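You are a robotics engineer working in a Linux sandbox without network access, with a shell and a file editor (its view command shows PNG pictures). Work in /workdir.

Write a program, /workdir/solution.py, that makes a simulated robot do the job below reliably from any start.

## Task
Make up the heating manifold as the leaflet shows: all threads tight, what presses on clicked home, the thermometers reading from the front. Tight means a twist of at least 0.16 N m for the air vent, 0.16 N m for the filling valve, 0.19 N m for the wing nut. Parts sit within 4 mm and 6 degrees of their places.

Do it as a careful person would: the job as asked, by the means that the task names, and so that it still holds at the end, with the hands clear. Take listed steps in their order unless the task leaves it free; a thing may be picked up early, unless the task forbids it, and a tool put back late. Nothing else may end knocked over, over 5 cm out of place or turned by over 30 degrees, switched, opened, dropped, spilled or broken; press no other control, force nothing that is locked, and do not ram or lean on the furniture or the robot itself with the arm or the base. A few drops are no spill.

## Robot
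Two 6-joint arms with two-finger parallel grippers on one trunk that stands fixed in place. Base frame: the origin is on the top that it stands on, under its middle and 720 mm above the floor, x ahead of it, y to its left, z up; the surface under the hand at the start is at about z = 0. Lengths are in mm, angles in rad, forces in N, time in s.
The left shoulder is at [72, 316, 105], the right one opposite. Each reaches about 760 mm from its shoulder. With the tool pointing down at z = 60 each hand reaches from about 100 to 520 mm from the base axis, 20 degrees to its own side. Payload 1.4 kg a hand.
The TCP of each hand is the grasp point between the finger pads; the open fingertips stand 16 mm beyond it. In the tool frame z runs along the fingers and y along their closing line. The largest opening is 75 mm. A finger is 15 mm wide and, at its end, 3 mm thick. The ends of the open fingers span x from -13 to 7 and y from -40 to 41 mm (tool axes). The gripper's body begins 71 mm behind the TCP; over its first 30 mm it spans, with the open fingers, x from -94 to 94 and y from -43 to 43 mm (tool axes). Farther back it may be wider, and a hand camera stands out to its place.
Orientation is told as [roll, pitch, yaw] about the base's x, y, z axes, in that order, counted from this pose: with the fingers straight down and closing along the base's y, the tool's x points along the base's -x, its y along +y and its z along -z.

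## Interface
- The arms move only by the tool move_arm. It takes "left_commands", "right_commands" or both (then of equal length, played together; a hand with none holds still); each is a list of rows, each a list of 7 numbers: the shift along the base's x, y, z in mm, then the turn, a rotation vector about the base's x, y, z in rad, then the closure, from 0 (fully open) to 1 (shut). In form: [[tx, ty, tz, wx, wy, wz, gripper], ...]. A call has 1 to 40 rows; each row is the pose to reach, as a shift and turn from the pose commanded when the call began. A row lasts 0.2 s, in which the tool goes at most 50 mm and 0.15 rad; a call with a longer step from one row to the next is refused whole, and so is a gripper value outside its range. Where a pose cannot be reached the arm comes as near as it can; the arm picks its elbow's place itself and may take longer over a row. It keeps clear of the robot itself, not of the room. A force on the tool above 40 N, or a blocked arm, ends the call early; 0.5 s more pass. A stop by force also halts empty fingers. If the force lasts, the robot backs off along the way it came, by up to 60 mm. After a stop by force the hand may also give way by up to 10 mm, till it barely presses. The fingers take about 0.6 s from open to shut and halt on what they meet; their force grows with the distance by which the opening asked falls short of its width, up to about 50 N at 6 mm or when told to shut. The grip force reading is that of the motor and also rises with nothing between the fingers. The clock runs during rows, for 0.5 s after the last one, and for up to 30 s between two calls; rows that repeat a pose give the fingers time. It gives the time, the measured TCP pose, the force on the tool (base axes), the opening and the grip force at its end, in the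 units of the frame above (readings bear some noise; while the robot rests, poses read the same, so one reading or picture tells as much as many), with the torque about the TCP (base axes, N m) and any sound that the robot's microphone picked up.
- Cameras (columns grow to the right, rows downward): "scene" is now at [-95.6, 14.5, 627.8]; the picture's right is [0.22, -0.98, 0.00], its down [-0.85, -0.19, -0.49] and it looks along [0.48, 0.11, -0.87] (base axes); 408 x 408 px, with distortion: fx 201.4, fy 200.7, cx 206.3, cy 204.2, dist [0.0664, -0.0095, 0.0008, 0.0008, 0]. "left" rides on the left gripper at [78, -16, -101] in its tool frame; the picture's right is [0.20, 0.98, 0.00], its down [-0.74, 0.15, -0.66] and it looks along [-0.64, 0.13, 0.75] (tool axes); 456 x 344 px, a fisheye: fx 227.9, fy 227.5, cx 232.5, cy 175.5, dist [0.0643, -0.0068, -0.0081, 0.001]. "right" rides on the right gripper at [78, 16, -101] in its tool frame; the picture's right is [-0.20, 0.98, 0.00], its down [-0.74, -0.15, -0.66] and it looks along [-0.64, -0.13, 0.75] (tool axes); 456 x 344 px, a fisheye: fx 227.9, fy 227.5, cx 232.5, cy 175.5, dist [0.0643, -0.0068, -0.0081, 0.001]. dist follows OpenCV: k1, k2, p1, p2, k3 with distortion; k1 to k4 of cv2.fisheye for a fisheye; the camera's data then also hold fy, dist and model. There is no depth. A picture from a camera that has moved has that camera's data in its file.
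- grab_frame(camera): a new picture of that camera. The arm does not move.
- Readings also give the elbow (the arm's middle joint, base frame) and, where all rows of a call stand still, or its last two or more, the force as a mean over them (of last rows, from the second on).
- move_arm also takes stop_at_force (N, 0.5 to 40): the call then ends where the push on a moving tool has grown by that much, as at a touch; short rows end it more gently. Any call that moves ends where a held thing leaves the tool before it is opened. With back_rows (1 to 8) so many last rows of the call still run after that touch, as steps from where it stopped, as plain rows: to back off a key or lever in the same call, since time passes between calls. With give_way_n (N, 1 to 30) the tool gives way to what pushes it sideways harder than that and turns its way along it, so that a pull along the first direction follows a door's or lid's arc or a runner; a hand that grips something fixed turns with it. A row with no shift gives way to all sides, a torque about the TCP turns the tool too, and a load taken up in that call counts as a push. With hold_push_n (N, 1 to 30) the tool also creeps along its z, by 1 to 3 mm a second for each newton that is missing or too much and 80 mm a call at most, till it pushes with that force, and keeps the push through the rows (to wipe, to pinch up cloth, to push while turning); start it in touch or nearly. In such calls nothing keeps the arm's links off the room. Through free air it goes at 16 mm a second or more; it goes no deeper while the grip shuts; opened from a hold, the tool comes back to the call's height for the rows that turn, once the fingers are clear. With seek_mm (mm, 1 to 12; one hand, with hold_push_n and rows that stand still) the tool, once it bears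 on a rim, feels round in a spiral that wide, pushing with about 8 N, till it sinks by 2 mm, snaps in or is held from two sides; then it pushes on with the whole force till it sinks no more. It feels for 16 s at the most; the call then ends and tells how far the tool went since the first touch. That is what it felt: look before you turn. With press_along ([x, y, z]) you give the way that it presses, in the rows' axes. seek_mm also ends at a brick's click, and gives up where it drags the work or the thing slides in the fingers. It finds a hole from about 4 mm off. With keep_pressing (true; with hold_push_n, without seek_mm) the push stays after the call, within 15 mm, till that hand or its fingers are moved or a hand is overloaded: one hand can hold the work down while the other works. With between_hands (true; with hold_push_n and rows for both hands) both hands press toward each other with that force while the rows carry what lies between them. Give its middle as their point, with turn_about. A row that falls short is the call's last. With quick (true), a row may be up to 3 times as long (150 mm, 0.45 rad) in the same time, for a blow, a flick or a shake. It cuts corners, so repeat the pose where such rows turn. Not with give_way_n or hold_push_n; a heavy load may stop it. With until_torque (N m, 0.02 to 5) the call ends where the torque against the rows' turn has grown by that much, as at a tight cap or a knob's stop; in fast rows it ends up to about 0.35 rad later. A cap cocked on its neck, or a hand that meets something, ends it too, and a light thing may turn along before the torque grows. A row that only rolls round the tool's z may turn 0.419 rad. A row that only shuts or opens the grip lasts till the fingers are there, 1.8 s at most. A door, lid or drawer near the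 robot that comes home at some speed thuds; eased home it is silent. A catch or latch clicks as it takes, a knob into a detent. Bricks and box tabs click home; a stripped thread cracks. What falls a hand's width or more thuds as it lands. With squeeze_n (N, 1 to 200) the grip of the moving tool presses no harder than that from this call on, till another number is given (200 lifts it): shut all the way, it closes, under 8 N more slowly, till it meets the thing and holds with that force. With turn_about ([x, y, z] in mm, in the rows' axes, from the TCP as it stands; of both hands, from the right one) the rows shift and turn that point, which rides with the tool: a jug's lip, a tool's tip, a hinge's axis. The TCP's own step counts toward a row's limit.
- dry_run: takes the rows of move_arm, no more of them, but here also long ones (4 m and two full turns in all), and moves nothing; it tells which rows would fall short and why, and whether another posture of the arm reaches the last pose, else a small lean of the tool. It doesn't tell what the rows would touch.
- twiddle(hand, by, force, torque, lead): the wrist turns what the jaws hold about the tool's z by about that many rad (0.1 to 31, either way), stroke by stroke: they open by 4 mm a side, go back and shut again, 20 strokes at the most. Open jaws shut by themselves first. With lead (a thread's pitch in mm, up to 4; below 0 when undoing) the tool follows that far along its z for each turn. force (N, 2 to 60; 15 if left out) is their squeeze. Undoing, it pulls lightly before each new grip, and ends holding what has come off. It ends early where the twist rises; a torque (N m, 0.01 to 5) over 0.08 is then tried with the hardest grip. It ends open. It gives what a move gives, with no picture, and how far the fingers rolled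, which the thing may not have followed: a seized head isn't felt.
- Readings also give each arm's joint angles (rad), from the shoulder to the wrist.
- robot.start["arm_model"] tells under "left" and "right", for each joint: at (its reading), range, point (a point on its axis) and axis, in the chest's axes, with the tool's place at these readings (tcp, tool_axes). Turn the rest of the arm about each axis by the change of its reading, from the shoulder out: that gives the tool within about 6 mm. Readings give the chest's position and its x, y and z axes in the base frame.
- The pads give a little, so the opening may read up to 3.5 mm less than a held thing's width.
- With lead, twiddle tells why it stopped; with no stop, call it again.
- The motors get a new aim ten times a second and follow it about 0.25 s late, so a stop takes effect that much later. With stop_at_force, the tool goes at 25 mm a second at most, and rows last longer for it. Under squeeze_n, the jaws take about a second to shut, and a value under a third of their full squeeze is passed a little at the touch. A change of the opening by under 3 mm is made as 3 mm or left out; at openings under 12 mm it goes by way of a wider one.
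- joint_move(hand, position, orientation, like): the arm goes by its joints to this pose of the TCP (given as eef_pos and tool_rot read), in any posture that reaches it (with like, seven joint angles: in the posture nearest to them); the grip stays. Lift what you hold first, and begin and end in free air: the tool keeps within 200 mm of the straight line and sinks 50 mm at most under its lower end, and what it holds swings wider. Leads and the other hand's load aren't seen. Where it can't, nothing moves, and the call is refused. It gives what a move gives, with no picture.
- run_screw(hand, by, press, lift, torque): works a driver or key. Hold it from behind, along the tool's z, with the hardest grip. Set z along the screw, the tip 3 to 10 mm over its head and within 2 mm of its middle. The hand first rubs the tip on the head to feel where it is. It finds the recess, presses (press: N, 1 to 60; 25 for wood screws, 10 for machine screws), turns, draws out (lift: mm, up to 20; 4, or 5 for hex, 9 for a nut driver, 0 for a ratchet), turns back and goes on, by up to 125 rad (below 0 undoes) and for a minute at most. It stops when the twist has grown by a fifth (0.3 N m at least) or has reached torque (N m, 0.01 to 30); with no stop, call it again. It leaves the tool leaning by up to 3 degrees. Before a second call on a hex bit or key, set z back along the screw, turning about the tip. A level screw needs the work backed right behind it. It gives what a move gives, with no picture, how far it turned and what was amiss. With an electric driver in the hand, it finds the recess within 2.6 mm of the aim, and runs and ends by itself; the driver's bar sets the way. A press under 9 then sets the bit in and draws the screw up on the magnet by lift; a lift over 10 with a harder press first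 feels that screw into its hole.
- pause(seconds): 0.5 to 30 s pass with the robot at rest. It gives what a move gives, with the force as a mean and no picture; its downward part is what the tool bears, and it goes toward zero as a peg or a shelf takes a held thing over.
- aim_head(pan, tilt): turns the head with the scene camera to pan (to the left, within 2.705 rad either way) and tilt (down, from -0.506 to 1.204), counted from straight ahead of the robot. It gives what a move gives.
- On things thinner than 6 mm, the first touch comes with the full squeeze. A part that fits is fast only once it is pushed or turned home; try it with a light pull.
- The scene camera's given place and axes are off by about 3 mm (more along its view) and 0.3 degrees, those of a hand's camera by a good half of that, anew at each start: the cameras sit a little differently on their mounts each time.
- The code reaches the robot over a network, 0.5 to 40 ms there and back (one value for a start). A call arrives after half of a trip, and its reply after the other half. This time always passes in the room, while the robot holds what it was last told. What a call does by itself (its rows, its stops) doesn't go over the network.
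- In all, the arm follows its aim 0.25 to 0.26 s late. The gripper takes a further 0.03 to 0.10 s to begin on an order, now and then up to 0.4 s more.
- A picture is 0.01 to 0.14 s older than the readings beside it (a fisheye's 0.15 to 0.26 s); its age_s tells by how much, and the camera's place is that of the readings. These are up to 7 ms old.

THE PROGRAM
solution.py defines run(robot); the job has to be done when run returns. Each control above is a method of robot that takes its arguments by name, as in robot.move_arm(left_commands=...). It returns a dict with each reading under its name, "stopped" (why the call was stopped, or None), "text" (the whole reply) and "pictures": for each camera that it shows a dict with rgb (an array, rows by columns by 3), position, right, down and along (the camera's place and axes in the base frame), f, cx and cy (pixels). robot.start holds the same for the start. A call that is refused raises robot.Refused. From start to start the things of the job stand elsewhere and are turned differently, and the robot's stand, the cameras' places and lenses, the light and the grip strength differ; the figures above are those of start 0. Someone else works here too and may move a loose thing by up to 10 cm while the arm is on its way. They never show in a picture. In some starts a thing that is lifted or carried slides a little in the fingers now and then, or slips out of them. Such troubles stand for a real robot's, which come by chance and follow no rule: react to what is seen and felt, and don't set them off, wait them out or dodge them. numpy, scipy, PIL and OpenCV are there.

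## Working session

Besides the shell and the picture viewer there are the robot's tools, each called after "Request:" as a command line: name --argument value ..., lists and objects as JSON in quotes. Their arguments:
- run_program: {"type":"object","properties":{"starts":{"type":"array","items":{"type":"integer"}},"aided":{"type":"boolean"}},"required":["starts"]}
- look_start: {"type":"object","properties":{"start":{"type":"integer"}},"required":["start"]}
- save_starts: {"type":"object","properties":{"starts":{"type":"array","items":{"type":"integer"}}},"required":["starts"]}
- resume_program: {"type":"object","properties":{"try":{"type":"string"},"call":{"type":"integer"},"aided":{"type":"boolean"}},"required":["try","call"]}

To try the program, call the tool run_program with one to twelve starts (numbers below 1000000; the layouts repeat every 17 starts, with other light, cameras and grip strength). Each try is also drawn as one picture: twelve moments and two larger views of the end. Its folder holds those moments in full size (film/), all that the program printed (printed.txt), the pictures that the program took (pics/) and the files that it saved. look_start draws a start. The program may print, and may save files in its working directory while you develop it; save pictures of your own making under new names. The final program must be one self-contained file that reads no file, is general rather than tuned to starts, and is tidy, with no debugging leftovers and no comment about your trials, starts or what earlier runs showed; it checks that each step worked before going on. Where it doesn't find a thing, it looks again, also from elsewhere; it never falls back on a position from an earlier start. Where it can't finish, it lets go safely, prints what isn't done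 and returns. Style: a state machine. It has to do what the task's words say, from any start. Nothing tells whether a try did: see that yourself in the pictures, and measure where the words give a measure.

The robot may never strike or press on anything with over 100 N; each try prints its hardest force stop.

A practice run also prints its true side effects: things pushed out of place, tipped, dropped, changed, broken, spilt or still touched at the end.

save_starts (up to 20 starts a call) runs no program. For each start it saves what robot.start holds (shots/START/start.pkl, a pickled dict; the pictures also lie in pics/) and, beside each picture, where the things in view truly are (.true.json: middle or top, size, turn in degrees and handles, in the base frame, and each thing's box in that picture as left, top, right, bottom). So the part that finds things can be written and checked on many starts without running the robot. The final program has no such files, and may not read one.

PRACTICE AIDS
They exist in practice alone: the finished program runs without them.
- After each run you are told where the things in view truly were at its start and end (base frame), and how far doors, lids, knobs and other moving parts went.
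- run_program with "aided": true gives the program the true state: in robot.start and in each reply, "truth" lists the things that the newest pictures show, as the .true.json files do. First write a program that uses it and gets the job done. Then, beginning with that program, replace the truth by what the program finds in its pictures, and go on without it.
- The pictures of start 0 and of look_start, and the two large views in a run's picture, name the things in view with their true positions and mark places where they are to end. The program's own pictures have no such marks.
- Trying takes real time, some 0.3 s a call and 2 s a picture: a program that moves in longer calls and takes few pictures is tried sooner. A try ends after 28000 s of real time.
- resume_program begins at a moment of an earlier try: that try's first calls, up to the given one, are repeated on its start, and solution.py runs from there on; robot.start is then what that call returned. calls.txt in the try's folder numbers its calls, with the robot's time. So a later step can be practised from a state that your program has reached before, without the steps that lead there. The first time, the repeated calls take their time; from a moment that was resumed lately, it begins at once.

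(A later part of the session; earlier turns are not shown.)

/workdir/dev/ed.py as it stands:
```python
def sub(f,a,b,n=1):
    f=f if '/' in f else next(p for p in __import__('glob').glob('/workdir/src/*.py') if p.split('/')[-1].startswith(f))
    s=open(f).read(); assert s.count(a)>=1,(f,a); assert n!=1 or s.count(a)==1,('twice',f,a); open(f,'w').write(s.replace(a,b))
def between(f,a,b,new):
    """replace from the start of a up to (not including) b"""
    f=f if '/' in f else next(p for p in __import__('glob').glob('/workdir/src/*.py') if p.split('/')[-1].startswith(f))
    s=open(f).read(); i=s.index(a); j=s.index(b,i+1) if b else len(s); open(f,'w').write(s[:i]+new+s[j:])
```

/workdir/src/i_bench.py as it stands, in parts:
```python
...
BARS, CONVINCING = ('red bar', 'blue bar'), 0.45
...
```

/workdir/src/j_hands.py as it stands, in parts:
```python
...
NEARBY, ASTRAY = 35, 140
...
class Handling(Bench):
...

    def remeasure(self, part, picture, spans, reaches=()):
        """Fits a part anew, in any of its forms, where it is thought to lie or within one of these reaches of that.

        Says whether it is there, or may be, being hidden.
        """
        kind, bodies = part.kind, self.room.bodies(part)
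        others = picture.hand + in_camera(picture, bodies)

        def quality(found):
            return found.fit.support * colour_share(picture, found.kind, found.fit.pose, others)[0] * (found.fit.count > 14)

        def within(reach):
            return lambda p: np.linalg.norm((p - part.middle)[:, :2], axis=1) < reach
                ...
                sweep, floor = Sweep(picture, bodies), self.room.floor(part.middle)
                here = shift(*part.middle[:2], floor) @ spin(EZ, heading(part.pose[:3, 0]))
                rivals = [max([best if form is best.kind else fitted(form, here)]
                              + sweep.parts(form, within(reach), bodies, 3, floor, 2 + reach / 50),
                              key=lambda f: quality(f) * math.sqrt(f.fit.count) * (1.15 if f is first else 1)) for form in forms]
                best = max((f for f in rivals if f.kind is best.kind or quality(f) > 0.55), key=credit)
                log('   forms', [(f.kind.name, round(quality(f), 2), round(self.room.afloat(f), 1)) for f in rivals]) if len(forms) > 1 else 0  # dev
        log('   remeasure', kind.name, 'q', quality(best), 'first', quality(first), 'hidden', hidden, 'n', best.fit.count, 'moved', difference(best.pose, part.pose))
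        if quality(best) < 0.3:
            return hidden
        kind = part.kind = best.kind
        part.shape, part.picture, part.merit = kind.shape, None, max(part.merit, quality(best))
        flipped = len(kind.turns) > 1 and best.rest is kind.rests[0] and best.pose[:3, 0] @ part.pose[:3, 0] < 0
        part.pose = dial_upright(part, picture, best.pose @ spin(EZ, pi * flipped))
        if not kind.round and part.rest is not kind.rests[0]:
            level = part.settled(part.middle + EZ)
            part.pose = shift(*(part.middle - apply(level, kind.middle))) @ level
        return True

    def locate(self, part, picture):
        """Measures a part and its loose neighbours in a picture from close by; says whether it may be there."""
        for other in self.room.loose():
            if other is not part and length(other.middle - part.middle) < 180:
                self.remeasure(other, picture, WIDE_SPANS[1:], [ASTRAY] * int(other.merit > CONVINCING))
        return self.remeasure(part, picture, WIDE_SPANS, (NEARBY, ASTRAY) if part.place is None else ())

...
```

```bash
cd /workdir && PYTHONPATH=dev python3 - <<'E'
from ed import *
sub('j','''    def remeasure(self, part, picture, spans, reaches=()):
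        """Fits a part anew, in any of its forms, where it is thought to lie or within one of these reaches of that.

        Says whether it is there, or may be, being hidden.
''','''    def remeasure(self, part, picture, spans, reaches=(), proof=0.3):
        """Fits a part anew, in any of its forms, where it is thought to lie or within one of these reaches of that.

        A find elsewhere must have the quality proof. Says whether the part is there, or may be, being hidden.
''')
sub('j','''        if quality(best) < 0.3:
            return hidden
''','''        if quality(best) < (0.3 if best is first else proof):
            return hidden
''')
sub('j','''[ASTRAY] * int(other.merit > CONVINCING))''','''[ASTRAY] * int(other.merit > CONVINCING), 0.5)''')
E
grep -n "wing nut" -B2 -A22 src/c_parts.py | head -120; grep -h "  grip wing" runs/02[23]_start*/log.txt | awk '{for(i=1;i<=NF;i++) if($i=="width") print $(i+1),$(i+3),$(i+5)}' | awk '{printf "%d/%d/%s\n",$1,$2,$3}' | sort | uniq -c
```

```text
270-    Kind('flow meter', 4, METER, [((0, 0, 9), RED)], [((0, 0, 12.5), None, 28, 7)],
271-         'press', 24, (9.3, 4.7), [1.71], 2, beyond=0.8),
272:    Kind('wing nut', 2, nut_solids(), [((0, 0, 8), CHROME)], [((0, 0, 16.8), 0, 44, 5), ((0, 0, 8.5), pi / 2, 18, 5)],
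273-         'screw', 24, (17.6, 12), [2.0, pi / 2], 4))}
274-
275-
276-def add_fallen_forms():
277-    """Lists the ways in which a dropped part may come to lie, other than those in which it is found at first."""
278-    over, on_side, on_edge = spin(EY, pi), spin(EX, pi / 2), spin(EY, pi / 2)
279-    clamp, solids = KINDS['clamp'], open_clamp_solids()
280-    Fallen(clamp, 'on its back', solids, over, [((0, 0, 6), GREY)], [((x, 0, 5), 0, 20, 4) for x in (-60, 60)],
281-           2, EY, (pi, 2.3, 2.15, 2.0, 1.9))
282-    Fallen(clamp, 'on its side', solids, on_side, [((0, -5.5, 20), GREY)], [((0, -5.5, 15), 0, 6, 7)],
283-           1, EX, (pi / 2, 0.6))
284-    control, solids = KINDS['control unit'], unit_solids()
285-    for how, turn, height, width, turns in (('on its back', over, 33, 44, 2), ('on its side', on_edge, 44, 33, 1)):
286-        holds = [((0, y, height - 12), pi / 2, width, 10) for y in (-35, 35)]
287-        Fallen(control, how, solids, turn, [((0, 0, height), WHITE)], holds, turns, EX, (pi / 2, 1.45))
288-    Fallen(control, 'on end', solids, on_side, [((0, 0, 110), WHITE)], [((0, 0, 90), pi / 2, 44, 10)],
289-           1, EX, (-pi / 2, -1.2, -0.8))
290-    for name, colour in (('red thermometer', RED), ('blue thermometer', BLUE)):
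291-        gauge, solids = KINDS[name], open_thermometer_solids(colour, STEEL)
292-        Fallen(gauge, 'on its face', open_thermometer_solids(colour, colour), over,
293-               [((x, 0, 15), colour) for x in (-16, 16)], [((0, 0, 10), None, 40, 6)], 24, EY, (pi / 2, 1.43, 1.3))
294-        Fallen(gauge, 'on edge', solids, on_edge, [((5, 0, 40), colour)], [((5, 0, 21), 0, 40, 8)],
      5 0/44/False
      1 0/44/True
      3 0/46/True
      1 12/30/True
      6 17/18/False
      1 27/44/False
      1 28/44/False
      1 35/46/True
      2 40/46/True
     17 41/44/False
    100 42/44/False
      1 9/44/False
```

```bash
cd /workdir && grep  "  grip wing" runs/02[23]_start*/log.txt | awk '{for(i=1;i<=NF;i++) if($i=="width" && $(i+1)<39 && $(i+3)>40) print}' | cut -c1-220; grep -h "did not close" runs/02[0-3]_start*/log.txt | cut -c10-100 | sed 's/^ *[0-9.]* //' | sort | uniq -c
```

```text
runs/022_start72/log.txt:1280 794   grip wing nut above 4.93 off [-0.5 0.4 5.1|-0.004 -0.005 -0.005] width 0 of 44 loose False F 0.46
runs/022_start79/log.txt:1459 950   grip wing nut above 4.6 off [-2.9 -0.8 3.6|0.047 -0.025 0.006] width 0 of 44 loose False F 1.99
runs/022_start82/log.txt:1531 1033   grip wing nut above 2.85 off [-0.6 0.3 2.8|0.034 -0.006 -0.006] width 0 of 44 loose False F 0.47
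runs/023_start86/log.txt:1878 1238   grip wing nut above 5.68 off [-3.5 0.7 4.7|0.073 -0.006 -0.005] width 0 of 44 loose False F 1.26
runs/023_start95/log.txt:1486 982   grip wing nut above 2.21 off [0.5 0.3 2.8|-0.015 -0.005 -0.019] width 35.4 of 46 loose True F 2.1
runs/023_start96/log.txt: 790 506   grip wing nut above 0.474 off [0.3 -1.6 0.5|-0.007 -0.002 0.006] width 0 of 44 loose True F -0.07
runs/023_start96/log.txt: 808 517   grip wing nut above -1.06 off [-1.5 0.7 -1.7|-0.014 -0.005 -0.004] width 0 of 46 loose True F 0.1
runs/023_start96/log.txt: 830 528   grip wing nut above 1.47 off [0.7 0.3 1.4|-0.008 -0.008 -0.002] width 0 of 46 loose True F 0.34
runs/023_start96/log.txt: 851 539   grip wing nut above 1.07 off [-0.0 0.5 1.1|-0.004 0.000 -0.002] width 0 of 46 loose True F -0.04
runs/023_start96/log.txt: 912 576   grip wing nut above -0.211 off [0.8 -1.6 0.1|0.017 0.004 -0.003] width 9.6 of 44 loose False F 0.69
runs/023_start96/log.txt: 956 606   grip wing nut above 0.088 off [0.3 -2.2 -0.1|-0.008 0.007 -0.016] width 28.4 of 44 loose False F 0.35
runs/023_start96/log.txt:1035 653   grip wing nut above -0.023 off [-1.2 0.5 0.5|0.006 0.000 -0.020] width 27.7 of 44 loose False F 3.01
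runs/023_start99/log.txt:1356 889   grip wing nut above 2.05 off [1.3 -0.2 2.8|-0.015 -0.010 0.006] width 0 of 44 loose False F 0.49
      1 TROUBLE the fingers did not close on the air vent as they should
      3 TROUBLE the fingers did not close on the clamp as they should
      4 TROUBLE the fingers did not close on the clamp on its back as they should
      1 TROUBLE the fingers did not close on the red bar as they should
     23 TROUBLE the fingers did not close on the wing nut as they should
```

```bash
cd /workdir && grep -n "1356 889" -B22 -A14 runs/023_start99/log.txt | cut -c1-200
```

```text
445-1301 851 STATE choose
446-1301 851 NO PLAN left wing nut [array([ 577.061, -592.692,    9.849])]
447-1301 851 STATE search
448-1306 855 STATE choose
449-1306 856 PLAN left wing nut [563 -492 9.04] merit 0.763 right cost 13.677191 final False tilt 0.393
450-1306 856 STATE pick
451-1311 860    remeasure actuator q 0.885 first 0.885 hidden False n 88.3 moved [-0.8 -0.7 -0.3|0.001 0.005 -0.009]
452-1311 860    remeasure wing nut q 0.751 first 0.751 hidden False n 108 moved [2.4 -1.6 -0.8|0.011 -0.006 0.019]
453-1315 862    remeasure wing nut q 0.631 first 0.631 hidden False n 117 moved [0.3 0.3 -1.1|0.010 -0.027 -0.005]
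454-1321 866   grip wing nut above 1.42 off [-2.1 -0.1 2.4|-0.007 0.004 -0.016] width 42.5 of 44 loose False F -0.43
455-1324 868    hold wing nut sup 1 first 1 n 124 moved [0.2 -0.2 1.6|0.014 -0.013 -0.007] w 42.5
456-1324 868 STATE set_down
457-1329 872    hold wing nut sup 0.557 first 0.557 n 69 moved [0.114 0.026 -0.062 -0.003 -0.004 0] w 42.5
458-1337 875   set down wing nut miss [3.4 1.5 0.0|0.002 -0.008 0.002] above 1.89 F -0.09 lean 1.57
459-1340 878    remeasure wing nut q 0.589 first 0.589 hidden False n 83.8 moved [-2.8 1.8 -0.6|-0.198 -0.363 0.030]
460-1340 878 STATE clear
461-1340 878 STATE choose
462-1340 879 PLAN left wing nut [448 -475 8.37] merit 0.763 right cost 8.463091 final False tilt 0.393
463-1340 879 STATE pick
464-1345 883    remeasure actuator q 0.968 first 0.968 hidden False n 90.1 moved [1.0 0.4 -0.3|0.003 -0.007 -0.011]
465-1345 883    remeasure wing nut q 0.859 first 0.859 hidden False n 91.2 moved [0.0 0.1 -1.4|-0.256 -0.317 -0.022]
466-1349 885    remeasure wing nut q 0.724 first 0.724 hidden False n 94.8 moved [0.9 1.9 0.0|-0.207 -0.399 0.009]
467:1356 889   grip wing nut above 2.05 off [1.3 -0.2 2.8|-0.015 -0.010 0.006] width 0 of 44 loose False F 0.49
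468-1359 891 TROUBLE the fingers did not close on the wing nut as they should
469-1359 891 STATE recover
470-1359 891 STATE clear
471-1359 891 STATE choose
472-1359 892 PLAN left wing nut [449 -473 7.47] merit 0.859 right cost 10.195493 final False tilt 0.393
473-1359 892 STATE pick
474-1369 897    remeasure actuator q 0.901 first 0.901 hidden False n 109 moved [0.8 1.6 0.1|0.001 -0.004 0.020]
475-1369 897    remeasure wing nut q 0.562 first 0.562 hidden False n 71.7 moved [-0.8 21.4 0.6|-0.221 -0.235 -0.370]
476-1369 897 TROUBLE the wing nut lies otherwise than thought
477-1369 897 STATE recover
478-1369 897 STATE clear
479-1369 897 STATE choose
480-1369 898 PLAN left wing nut [445 -449 8.25] merit 0.859 right cost 8.474499 final False tilt 0.393
481-1369 898 STATE pick
```

```bash
cd /workdir && cat src/l_job.py && grep -n "def keep_best" -A22 src/g_room.py
```

```text
# --------------------------------------------------------------------------------------------- the job

MOST_TRIES, MOST_SETBACKS, MOST_TIME = 20, 150, 11000


class Job(Joining):
    """The state machine. Each state is a method that gives the next one; any Trouble leads to recover.

    survey -> clear -> choose -> pick -> offer -> fasten -> check -> choose ... -> finish
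    A part that is in the way, or can't be fitted as it lies, goes by set_down; a missing one is sought in search.
    """

    def __init__(self, robot):
        super().__init__(robot)
        self.places = leaflet_places()
        self.place, self.move, self.trouble = self.places[0], None, None
        self.setbacks, self.in_a_row, self.shifts, self.searched = 0, 0, 0, set()

    def run(self, state=None):
        state = state or self.survey
        while state is not None:
            try:
                log('STATE', state.__name__)
                state = state()
            except (Trouble, self.robot.Refused) as trouble:
                say('trouble:', trouble)
                log('TROUBLE', trouble)
                self.trouble, self.setbacks, self.in_a_row = trouble, self.setbacks + 1, self.in_a_row + 1
                state = self.recover if self.setbacks < MOST_SETBACKS and self.in_a_row < 8 else self.finish

    def survey(self):
        self.take_stock()
        return self.clear

    def clear(self):
        """Moves parts away from where the bars will overhang the plate."""
        room = self.room
        for part in room.loose() * (not room.mounted()):
            margin = 8 if part.kind.proper.weight > 1 else 32
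            if part.merit > 0.2 and self.shifts < 10 and room.from_bars(apply(part.pose, part.kind.hull)).min() < margin:
                self.move, self.shifts = self.shifting(part), self.shifts + 1
                if self.move is not None:
                    return self.pick
        return self.choose

    def shifting(self, part):
        """A move that sets a loose part down elsewhere on the bench, or None."""
        place = next((place for place in self.places if place.kind is part.kind.proper and not place.part), None)
        move = place and self.planner.plan(part, place.pose(self.room.plate), 1)
        log('CLEAR', part.kind.name, part.middle, move and move.cost)
        return move

    def making_room(self, parts):
        """A move that takes a loose neighbour away from one of these parts, or None."""
        near = [other for part, other in itertools.product(parts, self.room.loose())
                if other is not part and min(part.merit, other.merit) > CONVINCING
                and other.shape.distance(apply(inverse(other.pose), part.middle)[None], 60.0)[0] < part.kind.widths[0] / 2 + 25]
        return next(filter(None, map(self.shifting, near)), None)

    def choose(self):
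        """Takes up the leaflet's next step and plans the next move for it."""
        room = self.room
        place = next((place for place in self.places if not place.done and place.tries < MOST_TRIES), None)
        if place is None or max(arm.reply['t'] for arm in self.arms) > MOST_TIME or any(
                not other.done and other.step < place.step and other.kind.joint == 'lay' for other in self.places):
            return self.finish
        if place is not self.place:
            self.planner.barred = []
        self.place, self.in_a_row = place, 0
        place.tries += 1
        parts = [place.part] if place.part else sorted(room.loose(place.kind), key=lambda part: -part.merit)
        parts = [part for part in parts if part.merit > 0.2] or parts[:place.kind in self.searched]
        self.move = self.turning_move(place.part) if place.part and place.kind.joint == 'screw' else None
        for part in sorted(parts, key=lambda part: length(part.middle - room.plate.pose[:3, 3]) - 400 * min(part.merit, 0.5)):
            if self.move is not None and (part.place or self.move.cost < REGRASP_COST + 2):
                break
            move = self.planner.plan(part, place.pose(room.plate))
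            if move is not None and (self.move is None or move.cost < self.move.cost) and not (part.place and move.stops is not None):
                self.move = move
        if self.move is None and place.kind in self.searched:
            self.move = self.making_room(parts)
        if self.move is not None:
            m = self.move  # dev
            log('PLAN', place.label, m.part.middle, 'merit', m.part.merit, m.arm.hand, 'cost', m.cost, 'final', m.stops is None, 'tilt', angle_between((m.part.pose @ m.part.kind.grasps[m.number])[:3, 2], -EZ))
            return self.pick
        log('NO PLAN', place.label, [part.middle for part in parts])
        self.planner.barred = []
        self.places.sort(key=lambda other: (other.step, other is place))
        for part in parts:
            if part.place is None:
                self.forget(part, part.middle)
        return self.search

    def search(self):
        self.look_for(self.place.kind, self.trail)
        self.searched.add(self.place.kind)
        self.place.tries += 2 * (not self.room.loose(self.place.kind))
        return self.choose

    def pick(self):
        arm, part = self.move.arm, self.move.part
        self.take_hold(self.move)
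        self.in_a_row = 0
        if part.place is not None:
            arm.heard = ''
            self.sight_seat(arm, self.place)
            return self.fasten
        arm.rise(HOVER)
        self.measure_hold(arm, arm.look(), askew=part.kind.loose[self.move.number])
        return self.offer if self.move.stops is None else self.set_down

    def set_down(self):
        self.lay_down(self.move.arm, self.move.stops)
        return self.clear

    def offer(self):
        self.put_on(self.move.arm, self.place)
        self.place.part, self.move.part.place = self.move.part, self.place
        return self.fasten

    def fasten(self):
        arm, place = self.move.arm, self.place
        if place.kind.joint == 'press':
            self.press_home(arm, place)
        elif place.kind.joint == 'lay':
            self.straighten(arm, place)
        place.fast = place.kind.joint != 'screw' or self.screw_home(arm, place)
        self.let_go(arm, self.left_at(arm))
        return self.check

    def left_at(self, arm):
        """Where the load stands on its place."""
        place = self.place
        turn = heading((inverse(place.seen) @ arm.tool() @ arm.held)[:3, 0]) * (place.kind.joint == 'screw')
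        height = np.clip(self.above(arm, place), 0, place.kind.lodged) * (not place.fast)
        return shift(z=height) @ place.pose(self.room.plate) @ place.turn @ spin(EZ, turn)

    def check(self):
        """Looks at the part that has just been left on the manifold, and decides whether the step is done."""
        place, part = self.place, self.place.part
        seat = place.pose(self.room.plate) @ place.turn
        T = self.measure_seated(part, self.move.arm.look())
        if T is not None and place.kind.joint == 'lay':
            place.fast = length(T[:3, 3]) < 4.5 and length(difference(T, np.eye(4))[3:]) < 0.1
        elif T is not None:
            place.fast &= length(T[:2, 3]) < 8 and angle_between(T[:3, 2], EZ) < 0.2
        if place.fast:
            place.done = True
            if T is not None and not place.kind.round:
                part.pose = seat @ shift(*T[:2, 3] * ('bar' in place.label)) @ spin(EZ, heading(T[:3, 0]))
            say('done:', place.label)
            log('DONE', place.label)
        elif T is not None:
            part.pose = seat @ T
            if place.kind.joint == 'lay' or T[2, 3] > place.kind.lodged + 2 and not place.threaded:
                part.place = place.part = None
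        elif not place.threaded:
            self.forget(part, part.middle)
        return self.choose

    def recover(self):
        """Frees the arms after a setback, and goes on from what the hand then holds."""
        if isinstance(self.trouble, (Barred, Unseen)) and self.move is not None:
            self.planner.barred += [self.sought, (self.move.arm, self.move.arm.q)]
        for arm in self.arms:
            part, place, empty = arm.load, self.place, isinstance(self.trouble, Slipped) or arm.width < 3
            if part is not None and place.seen is not None and self.move.stops is None:
                dropped_on = empty and length(self.offset(arm, place)[:2]) < 12
                entered = part.place is not None and self.above(arm, place) < place.kind.lodged + 2
                if dropped_on or entered or place.threaded:
                    place.part, part.place, place.fast = part, place, arm.snapped()
                    part.pose, arm.load = self.left_at(arm), None
                else:
                    part.place = place.part = None
            if arm.load is None and place.part and self.move and arm is self.move.arm and not place.done:
                arm.back_off(HOVER, max(arm.opening, place.kind.widths[0] + 16))
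                return self.check
            if arm.load is not None and empty:
                self.lose(arm)
            elif arm.adrift:
                arm.back_off(30, 0 if arm.load else max(arm.opening, arm.width + 16))
        if not self.calibrated:
            return self.survey
        if isinstance(self.trouble, Unseen):
            self.find_manifold()
        if self.move is None or self.move.arm.load is None:
            if isinstance(self.trouble, NoWay):
                self.place.tries -= 0.75
            return self.clear
        if self.move.stops is None and self.in_a_row < 2 and not isinstance(self.trouble, NoWay):
            return self.offer
        self.move.stops = self.refuges(self.move.part)
        return self.set_down

    def refuges(self, part):
        """Poses on the bench in which the load may be left; a round one is to lie as it did when it was taken up."""
        T = part.settled(part.middle + EZ)
        rests = [shift(*-T[:2, 3]) @ T] if part.kind.round else part.kind.rests[:2]
        stops = np.concatenate(self.planner.stations(part, rests)[0])
        if self.in_a_row > 3:
            self.planner.barred = []
        return np.r_[stops, [T, part.pose]] if self.room.from_bars(T[:3, 3]) > 40 else stops

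    def put_away(self, arm):
        if arm.load is not None and arm.load.place is None:
            self.planner.barred = []
            self.lay_down(arm, self.refuges(arm.load))

    def finish(self):
        """Takes the hands clear, with nothing in them, and says what is not done."""
        for arm, step in itertools.product(self.arms, (self.put_away, self.let_down, self.park)):
            try:
                step(arm)
            except (Trouble, self.robot.Refused) as trouble:
                say('trouble:', trouble)
        undone = [place.label for place in self.places if not place.done]
        say('not done: ' + ', '.join(undone) if undone else 'the manifold is made up')


def run(robot):
    Job(robot).run()
326:    def keep_best(self):
327-        """Forgets unconvincing parts of each kind of which too many were seen."""
328-        ranked = sorted(self.parts, key=lambda part: (part.place is None, -part.merit))
329-        self.parts = [part for kind in KINDS.values() for rank, part in enumerate(p for p in ranked if p.kind in kind.forms)
330-                      if rank < kind.count or part.merit > 0.4]
```

```bash
cd /workdir && rm -rf bak/src_r024 && cp -r src bak/src_r024 && python3 dev/tidy.py && python3 dev/lint.py solution.py; cp solution.py bak/tidy_r024.py; wc solution.py; grep -n "log(" solution.py | head; grep -n "open(\|pickle\|truth\|# dev" solution.py | head; python3 -c "import solution"; awk 'length>130' solution.py | wc -l; sed -n 1,40p solution.py
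```

```text
attrs never read set()
attrs never set set()
long lines 0 max 120 lines 2998
  2998  20022 158150 solution.py
602:        r, g, b = np.log(cv2.GaussianBlur(rgb, (0, 0), 0.6) + 8).transpose(2, 0, 1)
0
"""Assembles a four-circuit heating manifold with two arms.

The job is a state machine (class Job) that walks through the steps of the leaflet. Every step is
look -> plan -> pick -> fit -> check. Parts are found and measured by fitting their solid models to the
pictures; moves are planned on an exact model of the arms and corrected with the hand cameras.
Lengths are in mm, angles in rad. A pose is a 4 x 4 matrix.
"""
import functools
import itertools
import math
from math import cos, pi, sin

import cv2
import numpy as np


# ---------------------------------------------------------------------------------------------- poses

EX, EY, EZ = np.eye(3)


def unit(v):
    v = np.asarray(v, float)
    return v / (np.linalg.norm(v, axis=-1, keepdims=True) + 1e-12)


def length(v):
    return float(np.linalg.norm(v))


def batches(items, size):
    return (items[k:k + size] for k in range(0, len(items), size))


def wrap(a, period=2 * pi):
    return (a + period / 2) % period - period / 2


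def rotation(w):
    return cv2.Rodrigues(np.asarray(w, float).reshape(3, 1))[0]
```

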